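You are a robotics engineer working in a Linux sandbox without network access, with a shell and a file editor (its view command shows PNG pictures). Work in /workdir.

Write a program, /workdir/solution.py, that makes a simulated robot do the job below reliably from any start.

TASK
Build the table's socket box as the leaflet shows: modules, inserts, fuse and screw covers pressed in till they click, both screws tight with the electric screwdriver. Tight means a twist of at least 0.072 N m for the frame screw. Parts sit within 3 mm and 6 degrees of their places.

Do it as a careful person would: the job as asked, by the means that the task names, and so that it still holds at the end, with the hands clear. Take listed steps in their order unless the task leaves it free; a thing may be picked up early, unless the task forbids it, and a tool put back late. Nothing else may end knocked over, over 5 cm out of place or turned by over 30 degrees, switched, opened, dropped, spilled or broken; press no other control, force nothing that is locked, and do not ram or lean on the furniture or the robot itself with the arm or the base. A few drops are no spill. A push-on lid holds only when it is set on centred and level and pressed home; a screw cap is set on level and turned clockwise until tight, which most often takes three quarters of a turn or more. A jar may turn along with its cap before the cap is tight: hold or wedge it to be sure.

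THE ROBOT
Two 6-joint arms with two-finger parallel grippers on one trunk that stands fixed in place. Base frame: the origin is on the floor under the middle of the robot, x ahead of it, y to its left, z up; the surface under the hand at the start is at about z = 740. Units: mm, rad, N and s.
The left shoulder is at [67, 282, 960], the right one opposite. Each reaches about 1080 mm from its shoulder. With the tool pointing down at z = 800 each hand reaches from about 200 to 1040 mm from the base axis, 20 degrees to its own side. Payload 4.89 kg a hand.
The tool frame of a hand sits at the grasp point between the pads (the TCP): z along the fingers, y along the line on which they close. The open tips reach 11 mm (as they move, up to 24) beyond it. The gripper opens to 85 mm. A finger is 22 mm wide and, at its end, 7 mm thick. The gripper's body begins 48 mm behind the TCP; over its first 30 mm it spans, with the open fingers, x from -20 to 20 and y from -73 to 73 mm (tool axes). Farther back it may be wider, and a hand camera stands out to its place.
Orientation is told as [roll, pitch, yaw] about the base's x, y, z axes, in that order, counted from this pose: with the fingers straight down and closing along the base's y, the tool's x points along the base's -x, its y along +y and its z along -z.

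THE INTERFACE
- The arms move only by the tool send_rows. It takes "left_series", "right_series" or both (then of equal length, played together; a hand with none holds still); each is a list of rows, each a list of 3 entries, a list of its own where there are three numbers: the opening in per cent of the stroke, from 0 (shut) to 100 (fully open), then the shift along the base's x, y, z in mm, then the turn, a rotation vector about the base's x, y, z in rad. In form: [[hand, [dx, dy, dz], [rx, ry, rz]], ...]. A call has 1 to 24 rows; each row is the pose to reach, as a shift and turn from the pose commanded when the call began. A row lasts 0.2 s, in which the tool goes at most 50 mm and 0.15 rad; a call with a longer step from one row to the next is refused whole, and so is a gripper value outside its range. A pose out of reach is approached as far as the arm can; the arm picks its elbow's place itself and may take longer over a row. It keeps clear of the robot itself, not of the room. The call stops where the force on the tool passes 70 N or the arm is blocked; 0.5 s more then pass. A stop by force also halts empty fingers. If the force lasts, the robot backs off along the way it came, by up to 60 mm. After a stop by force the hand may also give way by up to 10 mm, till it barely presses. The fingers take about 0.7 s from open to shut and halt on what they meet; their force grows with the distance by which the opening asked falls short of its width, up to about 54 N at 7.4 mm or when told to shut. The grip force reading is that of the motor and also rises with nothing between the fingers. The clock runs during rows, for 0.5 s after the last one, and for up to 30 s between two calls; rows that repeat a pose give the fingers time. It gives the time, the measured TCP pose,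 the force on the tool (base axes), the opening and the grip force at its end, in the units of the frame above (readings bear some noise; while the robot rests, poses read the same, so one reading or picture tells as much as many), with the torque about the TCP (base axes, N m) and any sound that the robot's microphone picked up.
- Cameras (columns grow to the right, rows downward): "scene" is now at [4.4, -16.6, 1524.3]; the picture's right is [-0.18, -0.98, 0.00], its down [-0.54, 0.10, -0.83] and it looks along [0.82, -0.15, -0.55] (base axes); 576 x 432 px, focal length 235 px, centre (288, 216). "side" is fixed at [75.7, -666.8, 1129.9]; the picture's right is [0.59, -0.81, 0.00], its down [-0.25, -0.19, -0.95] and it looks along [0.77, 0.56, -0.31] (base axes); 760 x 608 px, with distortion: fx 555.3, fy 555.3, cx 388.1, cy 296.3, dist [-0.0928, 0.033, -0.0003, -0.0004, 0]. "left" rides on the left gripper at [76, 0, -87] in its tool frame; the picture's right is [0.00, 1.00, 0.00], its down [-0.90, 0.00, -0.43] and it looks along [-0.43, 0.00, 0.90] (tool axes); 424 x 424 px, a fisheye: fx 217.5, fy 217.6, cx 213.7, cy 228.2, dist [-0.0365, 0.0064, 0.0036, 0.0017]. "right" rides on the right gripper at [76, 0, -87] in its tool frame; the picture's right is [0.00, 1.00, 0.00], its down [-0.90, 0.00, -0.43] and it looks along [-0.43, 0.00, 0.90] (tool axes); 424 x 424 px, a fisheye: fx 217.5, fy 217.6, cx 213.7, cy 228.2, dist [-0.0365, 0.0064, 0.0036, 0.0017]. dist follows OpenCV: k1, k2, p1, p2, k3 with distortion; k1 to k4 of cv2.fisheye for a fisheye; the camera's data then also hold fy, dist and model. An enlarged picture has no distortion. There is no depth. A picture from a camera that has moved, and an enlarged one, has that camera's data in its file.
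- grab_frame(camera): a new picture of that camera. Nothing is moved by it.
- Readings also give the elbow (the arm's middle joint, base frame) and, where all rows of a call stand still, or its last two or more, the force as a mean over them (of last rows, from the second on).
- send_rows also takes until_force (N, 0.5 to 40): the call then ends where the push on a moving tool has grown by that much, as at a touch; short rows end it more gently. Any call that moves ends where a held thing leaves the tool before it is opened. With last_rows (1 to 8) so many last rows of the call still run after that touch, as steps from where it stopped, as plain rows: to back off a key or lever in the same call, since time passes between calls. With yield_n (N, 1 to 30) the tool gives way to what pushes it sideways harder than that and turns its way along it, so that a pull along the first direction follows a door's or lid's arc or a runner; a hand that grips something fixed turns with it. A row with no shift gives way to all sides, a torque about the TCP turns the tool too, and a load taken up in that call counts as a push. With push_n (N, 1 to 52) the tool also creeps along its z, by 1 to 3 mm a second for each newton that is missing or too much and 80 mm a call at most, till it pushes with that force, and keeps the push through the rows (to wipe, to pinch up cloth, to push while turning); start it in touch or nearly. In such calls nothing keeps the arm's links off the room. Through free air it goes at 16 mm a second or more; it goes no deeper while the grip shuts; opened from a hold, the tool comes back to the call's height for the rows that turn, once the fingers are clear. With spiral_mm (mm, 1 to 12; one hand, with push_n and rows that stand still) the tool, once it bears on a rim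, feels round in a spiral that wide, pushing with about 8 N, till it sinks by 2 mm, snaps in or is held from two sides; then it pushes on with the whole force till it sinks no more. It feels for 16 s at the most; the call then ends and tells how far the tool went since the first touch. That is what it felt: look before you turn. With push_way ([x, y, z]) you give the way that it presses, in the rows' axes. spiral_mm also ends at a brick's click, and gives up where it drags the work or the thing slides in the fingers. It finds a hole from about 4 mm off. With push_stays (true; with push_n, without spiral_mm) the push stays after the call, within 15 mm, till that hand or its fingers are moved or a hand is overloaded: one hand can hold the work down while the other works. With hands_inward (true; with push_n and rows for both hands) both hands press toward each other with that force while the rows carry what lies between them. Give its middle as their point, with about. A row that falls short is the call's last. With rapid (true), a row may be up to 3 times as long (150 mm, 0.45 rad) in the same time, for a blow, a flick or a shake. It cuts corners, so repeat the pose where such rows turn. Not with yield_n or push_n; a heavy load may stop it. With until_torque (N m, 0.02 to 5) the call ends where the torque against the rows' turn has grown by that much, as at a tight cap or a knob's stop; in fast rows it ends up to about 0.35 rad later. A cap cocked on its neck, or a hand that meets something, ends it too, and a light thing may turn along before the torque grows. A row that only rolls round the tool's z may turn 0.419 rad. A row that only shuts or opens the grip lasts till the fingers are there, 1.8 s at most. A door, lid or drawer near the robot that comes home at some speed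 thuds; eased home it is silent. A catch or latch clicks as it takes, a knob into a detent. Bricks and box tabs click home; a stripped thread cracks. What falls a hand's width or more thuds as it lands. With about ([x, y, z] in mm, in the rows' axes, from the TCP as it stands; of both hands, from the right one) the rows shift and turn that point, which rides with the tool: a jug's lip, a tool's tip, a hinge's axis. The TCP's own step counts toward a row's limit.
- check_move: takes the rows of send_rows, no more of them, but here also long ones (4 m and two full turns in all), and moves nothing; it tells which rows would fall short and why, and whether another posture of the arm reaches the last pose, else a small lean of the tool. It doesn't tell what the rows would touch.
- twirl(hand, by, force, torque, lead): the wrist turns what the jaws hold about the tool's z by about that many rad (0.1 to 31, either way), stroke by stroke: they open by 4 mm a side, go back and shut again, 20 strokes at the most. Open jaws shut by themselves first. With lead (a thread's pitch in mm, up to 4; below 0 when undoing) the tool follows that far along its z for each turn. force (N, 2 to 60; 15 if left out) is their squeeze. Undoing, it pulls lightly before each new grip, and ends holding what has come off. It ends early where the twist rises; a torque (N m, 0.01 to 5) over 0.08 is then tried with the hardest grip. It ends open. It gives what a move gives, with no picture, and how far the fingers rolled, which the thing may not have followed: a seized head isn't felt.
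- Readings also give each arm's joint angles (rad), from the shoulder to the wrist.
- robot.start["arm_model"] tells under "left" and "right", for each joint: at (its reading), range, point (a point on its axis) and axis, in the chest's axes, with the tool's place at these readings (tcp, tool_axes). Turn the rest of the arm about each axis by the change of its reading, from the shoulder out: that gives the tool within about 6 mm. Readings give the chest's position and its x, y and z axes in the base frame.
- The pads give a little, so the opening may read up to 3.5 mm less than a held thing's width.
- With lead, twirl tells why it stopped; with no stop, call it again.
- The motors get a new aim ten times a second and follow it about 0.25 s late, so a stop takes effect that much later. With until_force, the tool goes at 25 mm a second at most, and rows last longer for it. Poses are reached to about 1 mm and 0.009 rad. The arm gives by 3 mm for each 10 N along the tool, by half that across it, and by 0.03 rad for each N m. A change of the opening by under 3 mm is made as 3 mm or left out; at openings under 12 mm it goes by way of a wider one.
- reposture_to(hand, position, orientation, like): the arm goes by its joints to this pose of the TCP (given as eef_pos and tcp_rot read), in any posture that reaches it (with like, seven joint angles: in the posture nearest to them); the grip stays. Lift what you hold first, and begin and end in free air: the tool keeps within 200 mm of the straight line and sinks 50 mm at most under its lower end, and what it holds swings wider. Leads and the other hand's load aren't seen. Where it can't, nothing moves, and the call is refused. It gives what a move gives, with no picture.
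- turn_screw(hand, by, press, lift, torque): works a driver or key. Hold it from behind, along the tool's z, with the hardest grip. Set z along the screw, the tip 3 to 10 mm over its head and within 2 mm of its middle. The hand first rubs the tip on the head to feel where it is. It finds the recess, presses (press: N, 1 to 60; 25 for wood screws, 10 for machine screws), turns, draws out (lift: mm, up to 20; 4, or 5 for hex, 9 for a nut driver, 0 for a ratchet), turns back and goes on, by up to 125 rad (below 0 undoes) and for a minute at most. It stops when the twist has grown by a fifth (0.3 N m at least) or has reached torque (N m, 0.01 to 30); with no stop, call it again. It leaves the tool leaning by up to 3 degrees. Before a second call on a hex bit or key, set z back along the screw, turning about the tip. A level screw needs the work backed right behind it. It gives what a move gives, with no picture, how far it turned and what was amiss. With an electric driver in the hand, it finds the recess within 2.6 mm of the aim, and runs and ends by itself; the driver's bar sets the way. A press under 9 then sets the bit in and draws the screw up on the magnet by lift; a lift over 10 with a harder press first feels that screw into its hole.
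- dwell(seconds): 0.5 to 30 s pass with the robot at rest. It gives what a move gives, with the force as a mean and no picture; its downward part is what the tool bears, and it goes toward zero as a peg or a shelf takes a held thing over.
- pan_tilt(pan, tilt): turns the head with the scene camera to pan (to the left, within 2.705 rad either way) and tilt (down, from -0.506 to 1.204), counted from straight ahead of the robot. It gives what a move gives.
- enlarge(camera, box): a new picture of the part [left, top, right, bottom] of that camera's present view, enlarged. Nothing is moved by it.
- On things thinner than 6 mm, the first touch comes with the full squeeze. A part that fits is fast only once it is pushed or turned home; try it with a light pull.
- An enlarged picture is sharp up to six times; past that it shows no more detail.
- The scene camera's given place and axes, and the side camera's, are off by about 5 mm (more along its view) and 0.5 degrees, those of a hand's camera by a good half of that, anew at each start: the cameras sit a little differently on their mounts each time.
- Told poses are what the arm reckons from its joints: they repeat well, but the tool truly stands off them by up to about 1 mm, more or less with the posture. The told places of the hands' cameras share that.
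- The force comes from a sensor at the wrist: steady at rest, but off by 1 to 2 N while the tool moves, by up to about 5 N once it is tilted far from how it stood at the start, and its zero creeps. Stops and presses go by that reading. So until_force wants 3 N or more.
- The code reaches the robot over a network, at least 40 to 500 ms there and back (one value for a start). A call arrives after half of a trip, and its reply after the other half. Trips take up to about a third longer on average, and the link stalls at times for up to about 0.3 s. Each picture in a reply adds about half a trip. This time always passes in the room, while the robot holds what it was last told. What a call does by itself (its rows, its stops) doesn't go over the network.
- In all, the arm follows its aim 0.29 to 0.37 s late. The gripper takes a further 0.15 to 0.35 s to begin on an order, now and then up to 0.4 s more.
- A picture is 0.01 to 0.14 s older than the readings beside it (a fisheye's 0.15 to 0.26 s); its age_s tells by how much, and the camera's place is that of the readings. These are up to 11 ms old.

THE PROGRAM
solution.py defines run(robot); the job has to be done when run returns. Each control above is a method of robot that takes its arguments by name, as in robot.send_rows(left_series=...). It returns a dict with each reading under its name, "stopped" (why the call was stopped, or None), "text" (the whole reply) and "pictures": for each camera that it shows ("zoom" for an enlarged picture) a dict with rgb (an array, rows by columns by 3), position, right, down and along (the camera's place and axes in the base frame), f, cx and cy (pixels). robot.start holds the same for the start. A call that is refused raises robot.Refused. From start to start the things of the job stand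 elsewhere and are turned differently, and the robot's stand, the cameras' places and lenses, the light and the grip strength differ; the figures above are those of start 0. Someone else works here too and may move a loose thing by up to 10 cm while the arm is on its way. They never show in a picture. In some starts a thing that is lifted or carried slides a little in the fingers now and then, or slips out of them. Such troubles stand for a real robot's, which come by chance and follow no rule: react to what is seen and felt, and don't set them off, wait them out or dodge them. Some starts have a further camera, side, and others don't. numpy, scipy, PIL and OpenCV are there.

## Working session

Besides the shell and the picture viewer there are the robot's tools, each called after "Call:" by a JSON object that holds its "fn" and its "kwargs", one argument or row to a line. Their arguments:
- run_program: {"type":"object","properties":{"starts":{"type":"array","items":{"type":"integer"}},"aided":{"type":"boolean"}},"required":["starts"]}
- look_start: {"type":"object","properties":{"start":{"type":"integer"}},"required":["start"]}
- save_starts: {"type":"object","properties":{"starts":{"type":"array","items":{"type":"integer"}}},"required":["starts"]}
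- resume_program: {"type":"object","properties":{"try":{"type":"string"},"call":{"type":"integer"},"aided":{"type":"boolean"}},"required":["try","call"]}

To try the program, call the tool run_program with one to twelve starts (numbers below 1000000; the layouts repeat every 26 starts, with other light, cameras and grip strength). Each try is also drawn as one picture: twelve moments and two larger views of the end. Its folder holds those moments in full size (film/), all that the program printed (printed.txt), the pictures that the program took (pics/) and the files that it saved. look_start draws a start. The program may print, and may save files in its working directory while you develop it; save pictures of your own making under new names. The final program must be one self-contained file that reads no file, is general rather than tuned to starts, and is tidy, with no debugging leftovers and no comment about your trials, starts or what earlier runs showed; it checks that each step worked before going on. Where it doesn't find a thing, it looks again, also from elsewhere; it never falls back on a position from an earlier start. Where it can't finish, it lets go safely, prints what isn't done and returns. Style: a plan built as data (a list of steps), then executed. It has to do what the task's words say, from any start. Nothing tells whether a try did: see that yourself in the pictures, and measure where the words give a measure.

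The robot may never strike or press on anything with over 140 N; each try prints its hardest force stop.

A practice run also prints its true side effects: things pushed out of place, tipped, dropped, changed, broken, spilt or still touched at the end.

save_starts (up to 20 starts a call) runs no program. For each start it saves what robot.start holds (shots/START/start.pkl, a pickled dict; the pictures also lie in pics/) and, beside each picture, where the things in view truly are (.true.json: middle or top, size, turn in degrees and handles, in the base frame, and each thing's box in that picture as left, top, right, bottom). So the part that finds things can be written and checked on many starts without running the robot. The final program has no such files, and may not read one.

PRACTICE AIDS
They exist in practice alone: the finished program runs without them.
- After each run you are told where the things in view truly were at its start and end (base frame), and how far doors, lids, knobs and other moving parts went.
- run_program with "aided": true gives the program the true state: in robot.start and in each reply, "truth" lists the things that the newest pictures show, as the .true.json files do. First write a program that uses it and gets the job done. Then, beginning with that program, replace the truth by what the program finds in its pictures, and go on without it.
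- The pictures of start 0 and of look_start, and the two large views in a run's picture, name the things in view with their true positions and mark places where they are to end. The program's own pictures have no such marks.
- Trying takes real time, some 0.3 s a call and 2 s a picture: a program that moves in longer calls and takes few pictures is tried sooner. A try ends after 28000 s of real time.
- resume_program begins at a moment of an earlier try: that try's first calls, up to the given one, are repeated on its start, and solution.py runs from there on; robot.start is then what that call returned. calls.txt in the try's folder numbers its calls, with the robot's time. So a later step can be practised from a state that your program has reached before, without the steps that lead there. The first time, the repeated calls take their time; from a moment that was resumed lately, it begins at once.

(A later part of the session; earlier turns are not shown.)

Call:
{"fn": "run_program", "kwargs": {
  "starts": [98,99,100,101,102,103,104,105,106,107,108,109],
  "aided": true
}}

```text
start 98: the program ran to its end; ended at 1868 s after 961 calls; force stops 0; side effects: none; picture: runs/080_start98/film.png
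truly, at the start (base frame, mm): socket box housing middle [791.0, -4.0, 760.0], turned 91.0 degrees; power inlet middle [888.0, -93.0, 753.0], turned -174.0 degrees; cable grommet middle [624.0, -105.0, 753.0], turned 90.0 degrees; trim frame middle [703.0, -62.0, 745.0], turned -89.0 degrees; switch module middle [797.0, 235.0, 763.0], turned 20.0 degrees; mains module middle [891.0, 35.0, 762.0], turned 124.0 degrees; mains module middle [737.0, 396.0, 762.0], turned -117.0 degrees; charger module middle [710.0, 259.0, 762.0], turned 140.0 degrees; grey jack carrier middle [893.0, 159.0, 762.0], turned -135.0 degrees; beige jack carrier middle [956.0, 365.0, 762.0], turned -161.0 degrees; blue network insert middle [853.0, -528.0, 747.0], turned -45.0 degrees; yellow network insert middle [734.0, -285.0, 747.0], turned -169.0 degrees; purple video insert middle [930.0, -445.0, 747.0], turned 168.0 degrees; green audio insert middle [736.0, -498.0, 747.0], turned -83.0 degrees; fuse carrier middle [860.0, -183.0, 746.0], turned 52.0 degrees; frame screw middle [885.0, -52.0, 744.0], turned -56.0 degrees
truly, at the end (base frame, mm): socket box housing middle [791.0, -4.0, 760.0], turned 91.0 degrees; power inlet middle [793.0, -177.0, 767.0], turned -89.0 degrees; cable grommet middle [790.0, 170.0, 767.0], turned 91.0 degrees; trim frame middle [792.0, -4.0, 785.0], turned -89.0 degrees; switch module middle [793.0, -127.0, 771.0], turned 91.0 degrees; mains module middle [792.0, -78.0, 770.0], turned 91.0 degrees; mains module middle [792.0, -29.0, 770.0], turned 91.0 degrees; charger module middle [791.0, 20.0, 770.0], turned 91.0 degrees; grey jack carrier middle [791.0, 69.0, 770.0], turned 91.0 degrees; beige jack carrier middle [790.0, 118.0, 770.0],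 turned 91.0 degrees; blue network insert middle [791.0, 59.0, 782.0], turned -90.0 degrees; yellow network insert middle [790.0, 80.0, 782.0], turned 92.0 degrees; purple video insert middle [790.0, 108.0, 782.0], turned 91.0 degrees; green audio insert middle [790.0, 129.0, 782.0], turned -89.0 degrees; fuse carrier middle [793.0, -116.0, 784.0], turned 148.0 degrees; frame screw middle [790.0, 151.0, 785.0], turned 19.0 degrees
fit carrier the grey carrier: the fingers missed the blue insert
ALL DONE

start 99: the program ran to its end; ended at 1988 s after 935 calls; force stops 0; side effects: none; picture: runs/080_start99/film.png
truly, at the start (base frame, mm): socket box housing middle [830.0, 100.0, 760.0], turned -90.0 degrees; power inlet middle [721.0, 19.0, 753.0], turned 95.0 degrees; cable grommet middle [917.0, -60.0, 753.0], turned 33.0 degrees; trim frame middle [649.0, 58.0, 745.0], turned 91.0 degrees; switch module middle [816.0, 369.0, 763.0], turned -62.0 degrees; mains module middle [916.0, 255.0, 762.0], turned -101.0 degrees; mains module middle [812.0, 467.0, 762.0], turned 117.0 degrees; charger module middle [660.0, 512.0, 762.0], turned 6.0 degrees; grey jack carrier middle [899.0, 436.0, 762.0], turned -66.0 degrees; beige jack carrier middle [677.0, 415.0, 762.0], turned 8.0 degrees; blue network insert middle [746.0, -166.0, 747.0], turned -123.0 degrees; yellow network insert middle [738.0, 201.0, 747.0], turned -36.0 degrees; purple video insert middle [796.0, -417.0, 747.0], turned -150.0 degrees; green audio insert middle [883.0, -240.0, 747.0], turned 87.0 degrees; fuse carrier middle [791.0, -270.0, 746.0], turned -154.0 degrees; frame screw middle [683.0, -190.0, 744.0], turned 87.0 degrees
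truly, at the end (base frame, mm): socket box housing middle [829.0, 99.0, 760.0], turned -90.0 degrees; power inlet middle [831.0, 273.0, 767.0], turned 91.0 degrees; cable grommet middle [829.0, -74.0, 767.0], turned -90.0 degrees; trim frame middle [830.0, 100.0, 785.0], turned 90.0 degrees; switch module middle [830.0, 222.0, 771.0], turned -91.0 degrees; mains module middle [830.0, 124.0, 770.0], turned 90.0 degrees; mains module middle [830.0, 173.0, 770.0], turned 90.0 degrees; charger module middle [829.0, 75.0, 770.0], turned -91.0 degrees; grey jack carrier middle [829.0, 26.0, 770.0], turned -91.0 degrees; beige jack carrier middle [829.0, -23.0, 770.0], turned -90.0 degrees; blue network insert middle [829.0, 36.0, 782.0], turned 90.0 degrees; yellow network insert middle [829.0, 15.0, 782.0], turned -92.0 degrees; purple video insert middle [829.0, -13.0, 782.0], turned 88.0 degrees; green audio insert middle [829.0, -34.0, 782.0], turned -89.0 degrees; fuse carrier middle [830.0, 211.0, 784.0], turned -176.0 degrees; frame screw middle [829.0, -56.0, 785.0], turned 91.0 degrees
fit carrier the grey carrier: the pockets of the grey carrier can't be told apart
ALL DONE

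start 100: the program ran to its end; ended at 2782 s after 1305 calls; force stops 0; side effects: none; picture: runs/080_start100/film.png
truly, at the start (base frame, mm): socket box housing middle [880.0, 50.0, 760.0], turned -90.0 degrees; power inlet middle [965.0, -113.0, 753.0], turned 168.0 degrees; cable grommet middle [696.0, 9.0, 753.0], turned -170.0 degrees; trim frame middle [764.0, 17.0, 745.0], turned 90.0 degrees; switch module middle [917.0, 472.0, 763.0], turned 134.0 degrees; mains module middle [769.0, 294.0, 762.0], turned -157.0 degrees; mains module middle [955.0, 237.0, 762.0], turned 134.0 degrees; charger module middle [707.0, 379.0, 762.0], turned -134.0 degrees; grey jack carrier middle [768.0, 457.0, 762.0], turned 123.0 degrees; beige jack carrier middle [1081.0, 414.0, 762.0], turned 15.0 degrees; blue network insert middle [903.0, -427.0, 747.0], turned 180.0 degrees; yellow network insert middle [728.0, -225.0, 747.0], turned -97.0 degrees; purple video insert middle [903.0, -370.0, 747.0], turned -165.0 degrees; green audio insert middle [1000.0, -344.0, 747.0], turned 51.0 degrees; fuse carrier middle [945.0, -34.0, 746.0], turned 94.0 degrees; frame screw middle [765.0, -291.0, 743.0], turned -157.0 degrees
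truly, at the end (base frame, mm): socket box housing middle [873.0, 48.0, 760.0], turned -93.0 degrees; power inlet middle [881.0, 221.0, 767.0], turned 87.0 degrees; cable grommet middle [864.0, -125.0, 767.0], turned -93.0 degrees; trim frame middle [872.0, 48.0, 785.0], turned 87.0 degrees; switch module middle [879.0, 170.0, 772.0], turned -93.0 degrees; mains module middle [874.0, 72.0, 770.0], turned 87.0 degrees; mains module middle [876.0, 121.0, 770.0], turned 87.0 degrees; charger module middle [871.0, 23.0, 770.0], turned -93.0 degrees; grey jack carrier middle [869.0, -26.0, 770.0], turned -93.0 degrees; beige jack carrier middle [866.0, -75.0, 770.0], turned -93.0 degrees; blue network insert middle [869.0, -15.0, 782.0], turned 87.0 degrees; yellow network insert middle [868.0, -36.0, 782.0], turned -93.0 degrees; purple video insert middle [867.0, -64.0, 782.0], turned 87.0 degrees; green audio insert middle [866.0, -85.0, 782.0], turned -91.0 degrees; fuse carrier middle [878.0, 159.0, 784.0], turned -89.0 degrees; frame screw middle [865.0, -107.0, 785.0], turned 17.0 degrees
fit in the inlet: the inlet is not where it was
fit carrier the beige carrier: the left arm did not get through (stopped in row 7 (left hand): the held thing left the tool; the commanded pose is now the measured one)
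put in the screw 1: the right arm did not get through (stopped in row 4 (right hand): the held thing left the tool; the commanded pose is now the measured one)
tighten the screw 1: the screw 1 does not tighten
ALL DONE

start 101: the program ran to its end; ended at 2017 s after 928 calls; force stops 0; side effects: none; picture: runs/080_start101/film.png
truly, at the start (base frame, mm): socket box housing middle [805.0, 134.0, 760.0], turned -82.0 degrees; power inlet middle [809.0, -388.0, 753.0], turned 102.0 degrees; cable grommet middle [636.0, -95.0, 753.0], turned -40.0 degrees; trim frame middle [710.0, 100.0, 745.0], turned -90.0 degrees; switch module middle [859.0, 493.0, 763.0], turned -50.0 degrees; mains module middle [640.0, 358.0, 762.0], turned -171.0 degrees; mains module middle [889.0, 382.0, 762.0], turned -172.0 degrees; charger module middle [916.0, 163.0, 762.0], turned 49.0 degrees; grey jack carrier middle [643.0, 453.0, 762.0], turned -156.0 degrees; beige jack carrier middle [679.0, 572.0, 762.0], turned 108.0 degrees; blue network insert middle [682.0, -337.0, 747.0], turned -52.0 degrees; yellow network insert middle [894.0, 32.0, 747.0], turned 108.0 degrees; purple video insert middle [712.0, -262.0, 747.0], turned 60.0 degrees; green audio insert middle [662.0, -166.0, 747.0], turned -110.0 degrees; fuse carrier middle [957.0, -9.0, 746.0], turned -160.0 degrees; frame screw middle [657.0, 95.0, 744.0], turned 2.0 degrees
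truly, at the end (base frame, mm): socket box housing middle [805.0, 134.0, 760.0], turned -82.0 degrees; power inlet middle [782.0, 306.0, 767.0], turned 98.0 degrees; cable grommet middle [829.0, -39.0, 767.0], turned -82.0 degrees; trim frame middle [806.0, 134.0, 785.0], turned 98.0 degrees; switch module middle [789.0, 255.0, 771.0], turned -82.0 degrees; mains module middle [795.0, 206.0, 770.0], turned 98.0 degrees; mains module middle [802.0, 158.0, 770.0], turned 98.0 degrees; charger module middle [809.0, 109.0, 770.0], turned -82.0 degrees; grey jack carrier middle [815.0, 61.0, 770.0], turned -82.0 degrees; beige jack carrier middle [822.0, 12.0, 770.0], turned -82.0 degrees; blue network insert middle [814.0, 71.0, 782.0], turned -81.0 degrees; yellow network insert middle [817.0, 50.0, 782.0], turned -83.0 degrees; purple video insert middle [821.0, 23.0, 782.0], turned 97.0 degrees; green audio insert middle [824.0, 2.0, 782.0], turned -82.0 degrees; fuse carrier middle [790.0, 244.0, 784.0], turned -123.0 degrees; frame screw middle [826.0, -20.0, 785.0], turned 122.0 degrees
fit carrier the beige carrier: the left arm did not get through (stopped in row 8 (left hand): the held thing left the tool; the commanded pose is now the measured one)
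ALL DONE

start 102: the program ran to its end; ended at 1695 s after 867 calls; force stops 0; side effects: none; picture: runs/080_start102/film.png
truly, at the start (base frame, mm): socket box housing middle [826.0, 80.0, 760.0], turned -88.0 degrees; power inlet middle [836.0, -399.0, 753.0], turned -37.0 degrees; cable grommet middle [944.0, -47.0, 753.0], turned -149.0 degrees; trim frame middle [721.0, 146.0, 745.0], turned -81.0 degrees; switch module middle [908.0, 436.0, 763.0], turned 11.0 degrees; mains module middle [696.0, 431.0, 762.0], turned 8.0 degrees; mains module middle [928.0, 162.0, 762.0], turned 57.0 degrees; charger module middle [797.0, 445.0, 762.0], turned -110.0 degrees; grey jack carrier middle [909.0, 304.0, 762.0], turned -92.0 degrees; beige jack carrier middle [944.0, 369.0, 762.0], turned 176.0 degrees; blue network insert middle [724.0, -392.0, 747.0], turned 82.0 degrees; yellow network insert middle [912.0, -283.0, 747.0], turned 12.0 degrees; purple video insert middle [640.0, -114.0, 747.0], turned -165.0 degrees; green audio insert middle [707.0, -232.0, 747.0], turned -34.0 degrees; fuse carrier middle [742.0, -71.0, 746.0], turned -51.0 degrees; screw cover middle [672.0, -291.0, 745.0], turned -21.0 degrees
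truly, at the end (base frame, mm): socket box housing middle [826.0, 80.0, 760.0], turned -88.0 degrees; power inlet middle [819.0, 253.0, 767.0], turned 92.0 degrees; cable grommet middle [833.0, -94.0, 767.0], turned -88.0 degrees; trim frame middle [826.0, 80.0, 785.0], turned -88.0 degrees; switch module middle [821.0, 202.0, 771.0], turned -88.0 degrees; mains module middle [823.0, 153.0, 770.0], turned -88.0 degrees; mains module middle [825.0, 104.0, 770.0], turned 92.0 degrees; charger module middle [827.0, 55.0, 770.0], turned 92.0 degrees; grey jack carrier middle [829.0, 6.0, 770.0], turned -88.0 degrees; beige jack carrier middle [831.0, -43.0, 770.0], turned -88.0 degrees; blue network insert middle [829.0, 17.0, 782.0], turned 92.0 degrees; yellow network insert middle [829.0, -4.0, 782.0], turned -87.0 degrees; purple video insert middle [831.0, -32.0, 782.0], turned 91.0 degrees; green audio insert middle [831.0, -53.0, 782.0], turned 92.0 degrees; fuse carrier middle [822.0, 191.0, 784.0], turned -147.0 degrees; screw cover middle [832.0, -75.0, 797.0], turned 79.0 degrees
ALL DONE

start 103: the program ran to its end; ended at 2210 s after 922 calls; force stops 0; side effects: none; picture: runs/080_start103/film.png
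truly, at the start (base frame, mm): socket box housing middle [884.0, -76.0, 760.0], turned -93.0 degrees; power inlet middle [717.0, -25.0, 753.0], turned 130.0 degrees; cable grommet middle [811.0, -430.0, 753.0], turned -57.0 degrees; trim frame middle [789.0, -30.0, 745.0], turned -87.0 degrees; switch module middle [974.0, 291.0, 763.0], turned 116.0 degrees; mains module middle [774.0, 206.0, 762.0], turned -27.0 degrees; mains module middle [877.0, 321.0, 762.0], turned -72.0 degrees; charger module middle [875.0, 183.0, 762.0], turned 156.0 degrees; grey jack carrier middle [717.0, 379.0, 762.0], turned -66.0 degrees; beige jack carrier middle [984.0, -136.0, 762.0], turned -132.0 degrees; blue network insert middle [743.0, -284.0, 747.0], turned 70.0 degrees; yellow network insert middle [935.0, -357.0, 747.0], turned -64.0 degrees; purple video insert middle [682.0, -80.0, 747.0], turned -102.0 degrees; green audio insert middle [707.0, -577.0, 747.0], turned 72.0 degrees; fuse carrier middle [889.0, -466.0, 746.0], turned 171.0 degrees; frame screw middle [711.0, -137.0, 744.0], turned 149.0 degrees
truly, at the end (base frame, mm): socket box housing middle [884.0, -76.0, 760.0], turned -93.0 degrees; power inlet middle [894.0, 97.0, 767.0], turned 87.0 degrees; cable grommet middle [875.0, -249.0, 767.0], turned -94.0 degrees; trim frame middle [884.0, -76.0, 785.0], turned 87.0 degrees; switch module middle [891.0, 46.0, 771.0], turned -93.0 degrees; mains module middle [888.0, -2.0, 770.0], turned -93.0 degrees; mains module middle [886.0, -51.0, 770.0], turned -93.0 degrees; charger module middle [883.0, -100.0, 770.0], turned -93.0 degrees; grey jack carrier middle [880.0, -149.0, 770.0], turned -93.0 degrees; beige jack carrier middle [877.0, -198.0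, 770.0], turned -93.0 degrees; blue network insert middle [881.0, -139.0, 782.0], turned -92.0 degrees; yellow network insert middle [879.0, -160.0, 782.0], turned 86.0 degrees; purple video insert middle [878.0, -188.0, 782.0], turned -95.0 degrees; green audio insert middle [877.0, -209.0, 782.0], turned -93.0 degrees; fuse carrier middle [891.0, 35.0, 784.0], turned -170.0 degrees; frame screw middle [893.0, 79.0, 785.0], turned 118.0 degrees
ALL DONE

start 104: the program ran to its end; ended at 2263 s after 1081 calls; force stops 0; side effects: none; picture: runs/080_start104/film.png
truly, at the start (base frame, mm): socket box housing middle [987.0, -77.0, 760.0], turned -95.0 degrees; power inlet middle [835.0, -59.0, 753.0], turned -32.0 degrees; cable grommet middle [756.0, -573.0, 753.0], turned 95.0 degrees; trim frame middle [739.0, -15.0, 745.0], turned 94.0 degrees; switch module middle [884.0, 390.0, 763.0], turned 163.0 degrees; mains module middle [977.0, 240.0, 762.0], turned -78.0 degrees; mains module middle [743.0, 226.0, 762.0], turned 15.0 degrees; charger module middle [861.0, 144.0, 762.0], turned -120.0 degrees; grey jack carrier middle [883.0, 301.0, 762.0], turned 140.0 degrees; beige jack carrier middle [831.0, 57.0, 762.0], turned -72.0 degrees; blue network insert middle [721.0, -269.0, 747.0], turned 81.0 degrees; yellow network insert middle [763.0, -361.0, 747.0], turned 108.0 degrees; purple video insert middle [852.0, -436.0, 747.0], turned -57.0 degrees; green audio insert middle [732.0, -472.0, 747.0], turned -11.0 degrees; fuse carrier middle [738.0, -308.0, 746.0], turned -164.0 degrees; frame screw middle [933.0, -551.0, 743.0], turned 106.0 degrees
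truly, at the end (base frame, mm): socket box housing middle [831.0, -88.0, 760.0], turned -83.0 degrees; power inlet middle [811.0, 85.0, 767.0], turned 97.0 degrees; cable grommet middle [851.0, -260.0, 767.0], turned -83.0 degrees; trim frame middle [831.0, -87.0, 785.0], turned 97.0 degrees; switch module middle [817.0, 34.0, 771.0], turned -83.0 degrees; mains module middle [828.0, -63.0, 770.0], turned -83.0 degrees; mains module middle [823.0, -15.0, 770.0], turned -83.0 degrees; charger module middle [834.0, -112.0, 770.0], turned -83.0 degrees; grey jack carrier middle [840.0, -161.0, 770.0], turned -83.0 degrees; beige jack carrier middle [846.0, -209.0, 770.0], turned -83.0 degrees; blue network insert middle [839.0, -150.0, 782.0], turned -84.0 degrees; yellow network insert middle [841.0, -171.0, 782.0], turned -83.0 degrees; purple video insert middle [844.0, -199.0, 782.0], turned 97.0 degrees; green audio insert middle [847.0, -220.0, 782.0], turned -82.0 degrees; fuse carrier middle [818.0, 23.0, 784.0], turned -110.0 degrees; frame screw middle [813.0, 66.0, 785.0], turned 33.0 degrees
fit in the mains 1: the mains 1 is not where it was
put in the screw 1: the fingers missed the screw 1
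ALL DONE

start 105: the program ran to its end; ended at 1946 s after 844 calls; force stops 0; side effects: none; picture: runs/080_start105/film.png
truly, at the start (base frame, mm): socket box housing middle [838.0, 114.0, 760.0], turned -73.0 degrees; power inlet middle [759.0, -202.0, 753.0], turned 50.0 degrees; cable grommet middle [769.0, -131.0, 753.0], turned 24.0 degrees; trim frame middle [709.0, 85.0, 745.0], turned -90.0 degrees; switch module middle [763.0, 510.0, 763.0], turned 108.0 degrees; mains module middle [659.0, 315.0, 762.0], turned 109.0 degrees; mains module middle [671.0, 445.0, 762.0], turned -25.0 degrees; charger module middle [996.0, 367.0, 762.0], turned -53.0 degrees; grey jack carrier middle [862.0, 379.0, 762.0], turned -30.0 degrees; beige jack carrier middle [767.0, 409.0, 762.0], turned 137.0 degrees; blue network insert middle [973.0, 6.0, 747.0], turned 124.0 degrees; yellow network insert middle [749.0, -269.0, 747.0], turned -126.0 degrees; purple video insert middle [723.0, -143.0, 747.0], turned -74.0 degrees; green audio insert middle [647.0, 62.0, 747.0], turned 107.0 degrees; fuse carrier middle [806.0, -379.0, 746.0], turned 56.0 degrees; frame screw middle [849.0, -93.0, 744.0], turned -140.0 degrees
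truly, at the end (base frame, mm): socket box housing middle [839.0, 114.0, 760.0], turned -74.0 degrees; power inlet middle [789.0, 281.0, 767.0], turned 106.0 degrees; cable grommet middle [888.0, -52.0, 767.0], turned -73.0 degrees; trim frame middle [839.0, 115.0, 785.0], turned -74.0 degrees; switch module middle [804.0, 232.0, 772.0], turned -73.0 degrees; mains module middle [818.0, 185.0, 770.0], turned 106.0 degrees; mains module middle [832.0, 138.0, 770.0], turned -74.0 degrees; charger module middle [846.0, 91.0, 770.0], turned -74.0 degrees; grey jack carrier middle [859.0, 44.0, 770.0], turned -74.0 degrees; beige jack carrier middle [873.0, -3.0, 770.0], turned -74.0 degrees; blue network insert middle [856.0, 54.0, 782.0], turned 109.0 degrees; yellow network insert middle [862.0, 33.0, 782.0], turned 106.0 degrees; purple video insert middle [870.0, 7.0, 782.0], turned -74.0 degrees; green audio insert middle [876.0, -14.0, 782.0], turned -74.0 degrees; fuse carrier middle [807.0, 221.0, 784.0], turned -148.0 degrees; frame screw middle [795.0, 263.0, 785.0], turned 65.0 degrees
ALL DONE

start 106: the program ran to its end; ended at 1951 s after 907 calls; force stops 1, the hardest at 70 N; side effects: none; picture: runs/080_start106/film.png
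truly, at the start (base frame, mm): socket box housing middle [809.0, -59.0, 760.0], turned -87.0 degrees; power inlet middle [946.0, -172.0, 753.0], turned 34.0 degrees; cable grommet middle [816.0, -545.0, 753.0], turned 95.0 degrees; trim frame middle [710.0, -100.0, 745.0], turned -90.0 degrees; switch module middle [726.0, 185.0, 763.0], turned -118.0 degrees; mains module middle [962.0, 56.0, 762.0], turned -17.0 degrees; mains module middle [793.0, 338.0, 762.0], turned 81.0 degrees; charger module middle [1004.0, 316.0, 762.0], turned -125.0 degrees; grey jack carrier middle [800.0, 234.0, 762.0], turned 92.0 degrees; beige jack carrier middle [952.0, -23.0, 762.0], turned -5.0 degrees; blue network insert middle [658.0, -595.0, 747.0], turned -86.0 degrees; yellow network insert middle [652.0, -146.0, 747.0], turned 46.0 degrees; purple video insert middle [653.0, -259.0, 747.0], turned 77.0 degrees; green audio insert middle [707.0, -419.0, 747.0], turned 54.0 degrees; fuse carrier middle [805.0, -494.0, 746.0], turned -163.0 degrees; frame screw middle [645.0, -45.0, 744.0], turned 137.0 degrees
truly, at the end (base frame, mm): socket box housing middle [812.0, -59.0, 760.0], turned -86.0 degrees; power inlet middle [800.0, 114.0, 767.0], turned 94.0 degrees; cable grommet middle [824.0, -232.0, 767.0], turned -86.0 degrees; trim frame middle [812.0, -59.0, 785.0], turned -86.0 degrees; switch module middle [804.0, 63.0, 772.0], turned -86.0 degrees; mains module middle [807.0, 14.0, 770.0], turned -86.0 degrees; mains module middle [810.0, -34.0, 770.0], turned -86.0 degrees; charger module middle [814.0, -83.0, 770.0], turned 94.0 degrees; grey jack carrier middle [817.0, -132.0, 770.0], turned -86.0 degrees; beige jack carrier middle [821.0, -181.0, 770.0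], turned -86.0 degrees; blue network insert middle [817.0, -122.0, 782.0], turned 91.0 degrees; yellow network insert middle [818.0, -143.0, 782.0], turned -87.0 degrees; purple video insert middle [820.0, -171.0, 782.0], turned 94.0 degrees; green audio insert middle [821.0, -192.0, 782.0], turned -87.0 degrees; fuse carrier middle [805.0, 52.0, 784.0], turned 180.0 degrees; frame screw middle [801.0, 96.0, 785.0], turned 43.0 degrees
fit carrier the beige carrier: the purple insert does not go in
ALL DONE

start 107: the program ran to its end; ended at 2597 s after 1314 calls; force stops 0; side effects: none; picture: runs/080_start107/film.png
truly, at the start (base frame, mm): socket box housing middle [865.0, 67.0, 760.0], turned 86.0 degrees; power inlet middle [690.0, -316.0, 753.0], turned 99.0 degrees; cable grommet middle [985.0, 26.0, 753.0], turned 126.0 degrees; trim frame middle [715.0, 81.0, 745.0], turned -88.0 degrees; switch module middle [811.0, 404.0, 763.0], turned -111.0 degrees; mains module middle [670.0, 369.0, 762.0], turned 57.0 degrees; mains module middle [774.0, 576.0, 762.0], turned 11.0 degrees; charger module middle [826.0, 322.0, 762.0], turned 136.0 degrees; grey jack carrier middle [953.0, 323.0, 762.0], turned 33.0 degrees; beige jack carrier middle [1043.0, 446.0, 762.0], turned -47.0 degrees; blue network insert middle [929.0, -354.0, 747.0], turned 39.0 degrees; yellow network insert middle [933.0, -297.0, 747.0], turned 155.0 degrees; purple video insert middle [732.0, -137.0, 747.0], turned 151.0 degrees; green audio insert middle [787.0, -41.0, 747.0], turned 177.0 degrees; fuse carrier middle [652.0, -88.0, 746.0], turned -141.0 degrees; screw cover middle [676.0, -413.0, 745.0], turned 156.0 degrees
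truly, at the end (base frame, mm): socket box housing middle [865.0, 67.0, 760.0], turned 86.0 degrees; power inlet middle [851.0, -106.0, 767.0], turned -94.0 degrees; cable grommet middle [878.0, 240.0, 767.0], turned 86.0 degrees; trim frame middle [865.0, 67.0, 785.0], turned -94.0 degrees; switch module middle [855.0, -55.0, 771.0], turned 86.0 degrees; mains module middle [859.0, -6.0, 770.0], turned -94.0 degrees; mains module middle [863.0, 43.0, 770.0], turned -94.0 degrees; charger module middle [866.0, 91.0, 770.0], turned 86.0 degrees; grey jack carrier middle [870.0, 140.0, 770.0], turned 86.0 degrees; beige jack carrier middle [874.0, 189.0, 770.0], turned 86.0 degrees; blue network insert middle [869.0, 130.0, 782.0], turned 86.0 degrees; yellow network insert middle [871.0, 151.0, 782.0], turned 84.0 degrees; purple video insert middle [873.0, 179.0, 782.0], turned 86.0 degrees; green audio insert middle [875.0, 200.0, 782.0], turned 86.0 degrees; fuse carrier middle [856.0, -44.0, 784.0], turned 178.0 degrees; screw cover middle [853.0, -88.0, 797.0], turned -115.0 degrees
fit in the mains 1: the left arm did not get through (stopped in row 5 (left hand): the held thing left the tool; the commanded pose is now the measured one)
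fit carrier the grey carrier: the left arm did not get through (stopped in row 10 (left hand): the held thing left the tool; the commanded pose is now the measured one)
fit carrier the grey carrier: the pockets of the grey carrier can't be told apart
fit carrier the beige carrier: the left arm did not get through (stopped in row 12 (left hand): the held thing left the tool; the commanded pose is now the measured one)
fit in the green insert: the left arm did not get through (stopped in row 19 (left hand): the held thing left the tool; the commanded pose is now the measured one)
ALL DONE

start 108: the program ran to its end; ended at 1797 s after 890 calls; force stops 0; side effects: none; picture: runs/080_start108/film.png
truly, at the start (base frame, mm): socket box housing middle [831.0, -35.0, 760.0], turned -89.0 degrees; power inlet middle [713.0, -422.0, 753.0], turned 106.0 degrees; cable grommet middle [1006.0, -28.0, 753.0], turned -12.0 degrees; trim frame middle [702.0, 71.0, 745.0], turned -82.0 degrees; switch module middle [950.0, 147.0, 763.0], turned -178.0 degrees; mains module middle [775.0, 350.0, 762.0], turned 153.0 degrees; mains module middle [906.0, 387.0, 762.0], turned -160.0 degrees; charger module middle [986.0, 373.0, 762.0], turned -88.0 degrees; grey jack carrier middle [857.0, 206.0, 762.0], turned 28.0 degrees; beige jack carrier middle [969.0, 241.0, 762.0], turned -8.0 degrees; blue network insert middle [734.0, -493.0, 747.0], turned 10.0 degrees; yellow network insert middle [664.0, -450.0, 747.0], turned 174.0 degrees; purple video insert middle [888.0, -422.0, 747.0], turned 175.0 degrees; green audio insert middle [767.0, -425.0, 747.0], turned -169.0 degrees; fuse carrier middle [652.0, -293.0, 746.0], turned 151.0 degrees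; frame screw middle [897.0, -124.0, 744.0], turned 178.0 degrees
truly, at the end (base frame, mm): socket box housing middle [829.0, -35.0, 760.0], turned -88.0 degrees; power inlet middle [825.0, 139.0, 767.0], turned 93.0 degrees; cable grommet middle [834.0, -208.0, 767.0], turned -89.0 degrees; trim frame middle [829.0, -34.0, 785.0], turned -88.0 degrees; switch module middle [826.0, 88.0, 771.0], turned -88.0 degrees; mains module middle [827.0, 39.0, 770.0], turned 92.0 degrees; mains module middle [829.0, -10.0, 770.0], turned 92.0 degrees; charger module middle [830.0, -59.0, 770.0], turned -88.0 degrees; grey jack carrier middle [831.0, -108.0, 770.0], turned -88.0 degrees; beige jack carrier middle [833.0, -157.0, 770.0], turned -88.0 degrees; blue network insert middle [831.0, -98.0, 782.0], turned 92.0 degrees; yellow network insert middle [832.0, -119.0, 782.0], turned -90.0 degrees; purple video insert middle [832.0, -147.0, 782.0], turned -87.0 degrees; green audio insert middle [833.0, -168.0, 782.0], turned -89.0 degrees; fuse carrier middle [826.0, 77.0, 784.0], turned -148.0 degrees; frame screw middle [825.0, 120.0, 785.0], turned 156.0 degrees
fit carrier the grey carrier: the blue insert is not where it was
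ALL DONE

start 109: the program ran to its end; ended at 2118 s after 998 calls; force stops 0; side effects: none; picture: runs/080_start109/film.png
truly, at the start (base frame, mm): socket box housing middle [811.0, -48.0, 760.0], turned -96.0 degrees; power inlet middle [736.0, -331.0, 753.0], turned 111.0 degrees; cable grommet middle [926.0, -140.0, 753.0], turned -71.0 degrees; trim frame middle [701.0, -32.0, 745.0], turned -88.0 degrees; switch module middle [910.0, 160.0, 763.0], turned 161.0 degrees; mains module middle [932.0, 29.0, 762.0], turned 122.0 degrees; mains module middle [808.0, 285.0, 762.0], turned -163.0 degrees; charger module middle [749.0, 421.0, 762.0], turned 76.0 degrees; grey jack carrier middle [707.0, 285.0, 762.0], turned 101.0 degrees; beige jack carrier middle [982.0, 314.0, 762.0], turned -47.0 degrees; blue network insert middle [888.0, -188.0, 747.0], turned 123.0 degrees; yellow network insert middle [707.0, -276.0, 747.0], turned -119.0 degrees; purple video insert middle [659.0, -292.0, 747.0], turned 28.0 degrees; green audio insert middle [774.0, -560.0, 747.0], turned 161.0 degrees; fuse carrier middle [757.0, -512.0, 746.0], turned -59.0 degrees; frame screw middle [691.0, -440.0, 744.0], turned 167.0 degrees
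truly, at the end (base frame, mm): socket box housing middle [811.0, -48.0, 760.0], turned -96.0 degrees; power inlet middle [831.0, 124.0, 767.0], turned 83.0 degrees; cable grommet middle [792.0, -221.0, 767.0], turned -96.0 degrees; trim frame middle [811.0, -48.0, 785.0], turned -97.0 degrees; switch module middle [825.0, 74.0, 771.0], turned -97.0 degrees; mains module middle [820.0, 25.0, 770.0], turned 83.0 degrees; mains module middle [814.0, -24.0, 770.0], turned 84.0 degrees; charger module middle [809.0, -72.0, 770.0], turned 84.0 degrees; grey jack carrier middle [803.0, -121.0, 770.0], turned -96.0 degrees; beige jack carrier middle [797.0, -170.0, 770.0], turned -96.0 degrees; blue network insert middle [804.0, -111.0, 782.0], turned -96.0 degrees; yellow network insert middle [802.0, -132.0, 782.0], turned -96.0 degrees; purple video insert middle [799.0, -159.0, 782.0], turned 84.0 degrees; green audio insert middle [796.0, -180.0, 782.0], turned -96.0 degrees; fuse carrier middle [824.0, 63.0, 784.0], turned -82.0 degrees; frame screw middle [794.0, -202.0, 785.0], turned 85.0 degrees
fit in the purple insert: the left arm did not get through (stopped in row 15 (left hand): the held thing left the tool; the commanded pose is now the measured one)
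ALL DONE
```

```bash
cd /workdir; ls runs/080_start106; grep -n "purple insert does not go in" -r runs/080_start106/*.txt | head; grep -v '^      ' runs/080_start106/trace.txt | grep -n -A32 "beige carrier$" | head -70 | cut -c1-220
```

```text
calls.txt
ck116.pkl
ck142.pkl
ck171.pkl
ck198.pkl
ck274.pkl
ck34.pkl
ck449.pkl
ck496.pkl
ck526.pkl
ck556.pkl
ck584.pkl
ck61.pkl
ck613.pkl
ck654.pkl
ck722.pkl
ck758.pkl
ck790.pkl
ck816.pkl
ck834.pkl
ck871.pkl
ck907.pkl
ck91.pkl
d000.jpg
d000.pkl
d001.jpg
d001.pkl
d002.jpg
d002.pkl
d003.jpg
d003.pkl
d004.jpg
d004.pkl
d005.jpg
d005.pkl
d006.jpg
d006.pkl
d007.jpg
d007.pkl
d008.jpg
d008.pkl
d009.jpg
d009.pkl
d010.jpg
d010.pkl
d011.jpg
d011.pkl
d012.jpg
d012.pkl
d013.jpg
d013.pkl
d014.jpg
d014.pkl
d015.jpg
d015.pkl
d016.jpg
d016.pkl
d017.jpg
d017.pkl
d018.jpg
d018.pkl
d019.jpg
d019.pkl
d020.jpg
d020.pkl
d021.jpg
d021.pkl
d022.jpg
d022.pkl
d023.jpg
d023.pkl
d024.jpg
d024.pkl
d025.jpg
d025.pkl
d026.jpg
d026.pkl
d027.jpg
d027.pkl
d028.jpg
d028.pkl
d029.jpg
d029.pkl
d030.jpg
d030.pkl
d031.jpg
d031.pkl
d032.jpg
d032.pkl
d033.jpg
d033.pkl
d034.jpg
d034.pkl
d035.jpg
d035.pkl
d036.jpg
d036.pkl
d037.jpg
d037.pkl
d038.jpg
d038.pkl
d039.jpg
d039.pkl
d040.jpg
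d040.pkl
d041.jpg
d041.pkl
d042.jpg
d042.pkl
d043.jpg
d043.pkl
d044.jpg
d044.pkl
d045.jpg
d045.pkl
d046.jpg
d046.pkl
d047.jpg
d047.pkl
d048.jpg
d048.pkl
d049.jpg
d049.pkl
d050.jpg
d050.pkl
d051.jpg
d051.pkl
d052.jpg
d052.pkl
d053.jpg
d053.pkl
d054.jpg
d054.pkl
d055.jpg
d055.pkl
d056.jpg
d056.pkl
d057.jpg
d057.pkl
d058.jpg
d058.pkl
d059.jpg
d059.pkl
d060.jpg
d060.pkl
d061.jpg
d061.pkl
d062.jpg
d062.pkl
d063.jpg
d063.pkl
d064.jpg
d064.pkl
d065.jpg
d065.pkl
d066.jpg
d066.pkl
d067.jpg
d067.pkl
d068.jpg
d068.pkl
d069.jpg
d069.pkl
d070.jpg
d070.pkl
d071.jpg
d071.pkl
d072.jpg
d072.pkl
d073.jpg
d073.pkl
d074.jpg
d074.pkl
d075.jpg
d075.pkl
d076.jpg
d076.pkl
d077.jpg
d077.pkl
d078.jpg
d078.pkl
d079.jpg
d079.pkl
d080.jpg
d080.pkl
d081.jpg
d081.pkl
d082.jpg
d082.pkl
d083.jpg
d083.pkl
d084.jpg
d084.pkl
d085.jpg
d085.pkl
d086.jpg
d086.pkl
d087.jpg
d087.pkl
d088.jpg
d088.pkl
d089.jpg
d089.pkl
d090.jpg
d090.pkl
d091.jpg
d091.pkl
d092.jpg
d092.pkl
d093.jpg
d093.pkl
d094.jpg
d094.pkl
d095.jpg
d095.pkl
d096.jpg
d096.pkl
d097.jpg
d097.pkl
d098.jpg
d098.pkl
d099.jpg
d099.pkl
d100.jpg
d100.pkl
d101.jpg
d101.pkl
d102.jpg
d102.pkl
d103.jpg
d103.pkl
d104.jpg
d104.pkl
d105.jpg
d105.pkl
d106.jpg
d106.pkl
d107.jpg
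d107.pkl
d108.jpg
d108.pkl
d109.jpg
d109.pkl
d110.jpg
d110.pkl
d111.jpg
d111.pkl
d112.jpg
d112.pkl
d113.jpg
d113.pkl
d114.jpg
d114.pkl
d115.jpg
d115.pkl
d116.jpg
d116.pkl
d117.jpg
d117.pkl
d118.jpg
d118.pkl
d119.jpg
d119.pkl
d120.jpg
d120.pkl
d121.jpg
d121.pkl
d122.jpg
d122.pkl
d123.jpg
d123.pkl
d124.jpg
d124.pkl
d125.jpg
d125.pkl
d126.jpg
d126.pkl
d127.jpg
d127.pkl
d128.jpg
d128.pkl
d129.jpg
d129.pkl
d130.jpg
d130.pkl
d131.jpg
d131.pkl
d132.jpg
d132.pkl
d133.jpg
d133.pkl
d134.jpg
d134.pkl
d135.jpg
d135.pkl
film
film.png
pics
printed.txt
solution.py
trace.txt
runs/080_start106/printed.txt:1:fit carrier the beige carrier: the purple insert does not go in
97:ck 274 8 fit carrier the beige carrier
98-  #38 inspect beige carrier 0.89 lead 5.0 [-0.2  1.   0.3] true-est [ 0.2 -1.8 -0.3] tilt 0/0
99-relocate beige carrier 1008 > 828 at [830. 184.] cost 72 []
100-  #39 inspect beige carrier 0.89 lead 5.0 [-0.   0.2  0.1] true-est [ 0.2 -2.  -0.1] tilt 0/0
101-beige carrier: r w45 45>45 c1.2
102-  #40 confirm beige carrier 0.86 [ 0.7 -1.  -0.1]
103-  take: touched None floor 26.9 force [ 0. -2.  1.]
104-  take: width 44.8 force [ 0. -2.  1.] seat [ 0.1 -0.4 -0.1]
105-  #41 held 0.85 [-0.1 -0.1 -0.2] -0.0 true-est [-0.4 -0.3 -0.2] tilt 0/0
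106-  set down True 0.2
107-  #42 inspect beige carrier 0.92 lead 5.0 [-0.3  0.1 -0.2] true-est [-0.2 -0.4  0.2] tilt 0/0
108-  #43 inspect purple insert 0.76 lead 0.0 [2.3 5.7 0.3] true-est [-1.5 -6.2 -0.8] tilt 90/90
109-  #44 round purple insert 0.89 lead 4.8 [ 1.   0.2 -0.7] true-est [-0.2 -0.7  0.2] tilt 90/90
110-purple insert: r w17 -30>60 c2.8
111-  #48 confirm purple insert 0.89 [-0.3 -1.2 -0.3]
112-  take: touched 0.4 floor 1.3 force [-0. -1.  1.]
113-  take: width 16.6 force [-1. -1.  0.] seat [-0.4  0.1 -0.2]
114-  #49 held 0.79 [-1.4  0.   0.9] 0.0 true-est [-0.4 -0.4 -0.1] tilt 1/0
115-  #50 confirm beige carrier 0.83 [0.4 0.6 0.1]
116-  line up [0.35 0.7  2.01] 0.020
117-  #51 held 0.80 [-0.4 -0.1  0.8] 0.0 true-est [-1.  -0.5  0.3] tilt 1/0
118-  #52 confirm beige carrier 0.81 [ 0.1  0.1 -0.5]
119-  line up [-0.15 -0.18 -0.2 ] 0.014
120-  in: touched True sunk -0.4 of 12.5 force [ 1. -3.  1.] 
121-  push 0: sunk -0.4 moved [ 0.   0.3 -0.1]  
122-  push 3: sunk -0.1 moved [-1.5 -2.2 -0.3]  
123-  push 6: sunk -0.2 moved [ 5.9 -1.6  0.1]  
124-  #53 held 0.88 [-0.  -0.   0.1] 0.0 true-est [-1.3 -1.5  0.8] tilt 90/90
125-  set down True -0.6
126-  #54 inspect beige carrier 0.94 lead 5.0 [-1.8  0.3 -1.1] true-est [-0.  -0.7  1.1] tilt 0/1
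127-  #55 inspect purple insert 0.90 lead 5.0 [-0.6  0.2 -0.7] true-est [-0.7 -0.3  0.2] tilt 90/90
128-purple insert: l w17 60>-30 c2.4
129-  #56 confirm purple insert 0.76 [ 0.1  0.1 -0.1]
```

```bash
cd /workdir; grep -h "nip " runs/080_start*/trace.txt runs/075_start*/trace.txt runs/072_start*/trace.txt | awk '{print $5}' | sort -n | tr '\n' ' '; echo; grep -n "CATCH" src/35_parts.py src/30_shapes.py; for s in 99 107; do echo == $s; grep -v '^      ' runs/080_start$s/trace.txt | grep -B12 -A1 "nip " | cut -c1-200 | head -48; done
```

```text
2.60 2.70 2.70 2.70 2.70 2.70 2.70 2.71 2.80 2.80 2.80 2.80 2.80 2.80 2.80 2.90 2.90 2.90 2.90 2.90 2.90 2.90 2.90 2.90 2.90 2.91 2.91 3.00 3.00 3.00 3.00 3.00 3.00 3.00 3.00 3.00 3.01 3.01 3.10 3.30 3.70 3.70 3.80 3.90 3.90 3.90 4.00 4.00 4.00 4.00 4.00 4.00 4.00 4.10 4.10 4.10 4.10 4.10 4.20 4.20 4.20 4.20 4.20 4.20 4.30 4.30 4.30 4.30 4.30 4.30 4.40 4.40 4.40 4.40 4.41 4.50 
src/35_parts.py:13:CATCH = 3.55        # a loose insert stands higher than this over its own pocket, and lower over another
== 99
blue insert: l w15 0>0 c0.1
  #38 confirm blue insert 0.76 [ 0.1 -0.6 -0.8]
  take: touched None floor 16.0 force [0. 1. 0.]
  take: width 14.7 force [ 0.  1. -0.] seat [ 0.2 -0.  -0. ]
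  #39 held 0.93 [ 0.1 -0.   0.1] 3.0 true-est [-0.1  0.4  0.9] tilt 0/3
  #40 confirm grey carrier 0.76 [-0.3 -1.4 -0.7]
  line up [ 0.26 -1.39 -0.83] 0.044
  #41 held 0.91 [ 0.  -0.   0.1] -0.0 true-est [-0.7 -0.1  0.9] tilt 2/1
  #42 confirm grey carrier 0.80 [ 0.3 -0.  -0.9]
  line up [-0.29  0.11  0.05] 0.010
  in: touched False sunk 14.5 of 14.6 force [-0.  0.  0.] 
  #43 confirm grey carrier 0.68 [ 0.1  0.  -0.3]
  nip left w17 stands 3.70 face 0.2
  #44 held 0.79 [-0.5 -0.3 -0.1] -0.0 true-est [-0.2  0.2  0.8] tilt 1/0
  set down True -0.6
  #45 inspect grey carrier 0.87 lead 5.0 [-0.3  1.   0.2] true-est [ 0.7  0.3 -0.2] tilt 0/1
  #46 inspect blue insert 0.91 lead 5.0 [-0.3  1.2 -0.4] true-est [ 0.9 -0.2  0.4] tilt 0/1
blue insert: l w15 0>0 c0.1
  #47 confirm blue insert 0.76 [ 1.3 -0.5 -0.7]
  take: touched None floor 15.9 force [-0.  0.  0.]
  take: width 14.5 force [-0.  1.  0.] seat [-0.3  0.3 -0. ]
  #48 held 0.77 [-0.2  0.1 -0.1] 0.0 true-est [-0.4  0.4  0.2] tilt 1/0
  #49 confirm grey carrier 0.76 [ 0.5 -0.8 -0.8]
  line up [ 0.73 -0.9  -0.55] 0.008
  in: touched False sunk 14.7 of 15.1 force [ 0.  0. -0.] 
  #50 confirm grey carrier 0.67 [-0.   0.1 -0.5]
  nip left w17 stands 4.10 face 0.3
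  #51 held 0.83 [ 0.5 -0.1  0.4] -0.0 true-est [-0.3 -0.   0.5] tilt 0/0
--
  set down True -1.7
  #62 inspect purple insert 0.80 lead 0.8 [-1.2  1.3 -0. ] true-est [ 0.9 -0.2  0. ] tilt 0/0
  #63 round purple insert 0.84 lead 4.2 [-0.9  1.1 -1.1] true-est [0.5 0.  1.1] tilt 0/0
purple insert: l w17 0>0 c0.1
  #67 confirm purple insert 0.83 [-0.1 -0.6 -1. ]
  take: touched None floor 15.7 force [-0.  0.  1.]
  take: width 16.8 force [-0.  0.  0.] seat [ 0.  -0.2 -0.4]
  #68 held 0.84 [-0.1  0.  -0.2] 0.0 true-est [0.1 0.6 1.1] tilt 0/0
  #69 confirm beige carrier 0.84 [ 0.  -0.8 -0.4]
  line up [ 0.19 -0.67 -0.28] 0.003
  in: touched False sunk 15.8 of 15.2 force [-0.  1.  0.] 
  #70 confirm beige carrier 0.82 [-0.2  0.2 -0.7]
  nip left w17 stands 4.30 face 0.3
  #71 held 0.74 [-0.3  0.1  0. ] -0.0 true-est [ 0.3  1.  -0.3] tilt 1/0
== 107
  #47 inspect grey carrier 0.86 lead 5.0 [ 1.4  1.1 -2.3] true-est [ 0.3 -1.2  2.3] tilt 0/0
  #48 inspect blue insert 0.90 lead 3.0 [ 0.6  1.  -0.3] true-est [ 1.2 -0.6  0.3] tilt 0/1
  #49 round blue insert 0.88 lead 4.6 [ 1.4  0.6 -1.3] true-est [ 0.4 -0.2  1.3] tilt 0/0
blue insert: l w17 0>0 c0.1
  #53 confirm blue insert 0.90 [-0.8 -0.4 -0.1]
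  take: touched None floor 16.6 force [-0.  0.  0.]
  take: width 16.9 force [-0. -0.  1.] seat [ 0.  -0.3  0. ]
  #54 held 0.86 [-0. -0.  0.] -0.0 true-est [ 0.8  0.2 -0. ] tilt 1/0
  #55 confirm grey carrier 0.63 [-0.5 -1.1 -0.6]
  line up [-0.28 -1.32 -0.47] 0.013
  in: touched False sunk 15.3 of 15.1 force [-0. -1.  0.] 
  #56 confirm grey carrier 0.67 [-0.4 -0.2 -0.1]
  nip left w17 stands 3.70 face -0.1
  #57 held 0.77 [-1.  -0.2 -0.3] -0.0 true-est [0.2 0.3 0. ] tilt 1/0
  set down True -0.4
  #58 inspect grey carrier 0.86 lead 5.0 [ 1.4  1.2 -1.6] true-est [ 1.1 -0.6  1.6] tilt 0/1
  #59 inspect blue insert 0.90 lead 5.0 [ 1.5  0.5 -0.2] true-est [ 0.5 -0.5  0.2] tilt 0/1
blue insert: l w17 0>0 c0.1
  #60 confirm blue insert 0.92 [-0.1  0.1 -0.1]
  take: touched None floor 16.7 force [-0.  0.  0.]
  take: width 16.9 force [-1.  0.  0.] seat [0.5 0.2 0.4]
  #61 held 0.85 [ 0.6 -0.   0.4] 0.0 true-est [0.3 0.2 0.3] tilt 1/0
  #62 confirm grey carrier 0.66 [-0.3 -1.  -0.9]
  line up [ 0.73 -0.84 -0.43] 0.016
  in: touched False sunk 16.0 of 15.8 force [ 0. -0.  0.] 
  #63 confirm grey carrier 0.63 [-0.2 -0.5 -0.3]
  nip left w17 stands 4.00 face -0.2
  #64 held 0.74 [-1.  -0.1 -0.4] -0.0 true-est [0.4 0.1 0.8] tilt 1/0
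--
  #79 inspect purple insert 0.87 lead 1.9 [-0.4  0.  -0.5] true-est [ 0.3 -0.1  0.5] tilt 0/2
purple insert: l w17 0>0 c0.1
  #80 confirm purple insert 0.85 [-0.7  0.5 -0.5]
  take: touched None floor 16.3 force [-0.  0.  1.]
  take: width 16.9 force [-0.  0.  1.] seat [-0.2 -0.2  0.2]
  #81 held 0.87 [-0.1 -0.2 -0.1] 0.0 true-est [ 0.9 -0.9  0.6] tilt 1/0
  #82 confirm beige carrier 0.92 [-1.  -0.6 -0.8]
  line up [-0.68 -0.5  -1.21] 0.006
  in: touched True sunk 0.2 of 15.0 force [-0.  0.  0.] 
  push 0: sunk 4.5 moved [ 0.1  0.1 -4.3]  
  push 0: sunk 16.3 moved [ -0.2  -0.3 -11.8]  
  #83 confirm beige carrier 0.92 [-0.1  0.1 -0.8]
  nip left w17 stands 4.30 face 0.2
  #84 held 0.79 [ 0.7 -0.   0.5] -0.0 true-est [0.8 0.1 0.5] tilt 0/0
--
  #88 round beige carrier 0.84 lead 5.0 [ 1.4  1.1 -1.2] true-est [ 0.2 -0.3  1.2] tilt 0/0
  #92 inspect purple insert 0.90 lead 3.6 [ 1.6 -0.5 -0.7] true-est [-0.3  0.6  0.7] tilt 0/1
purple insert: l w17 0>0 c0.1
  #93 confirm purple insert 0.85 [-0.4  0.8 -0.7]
```

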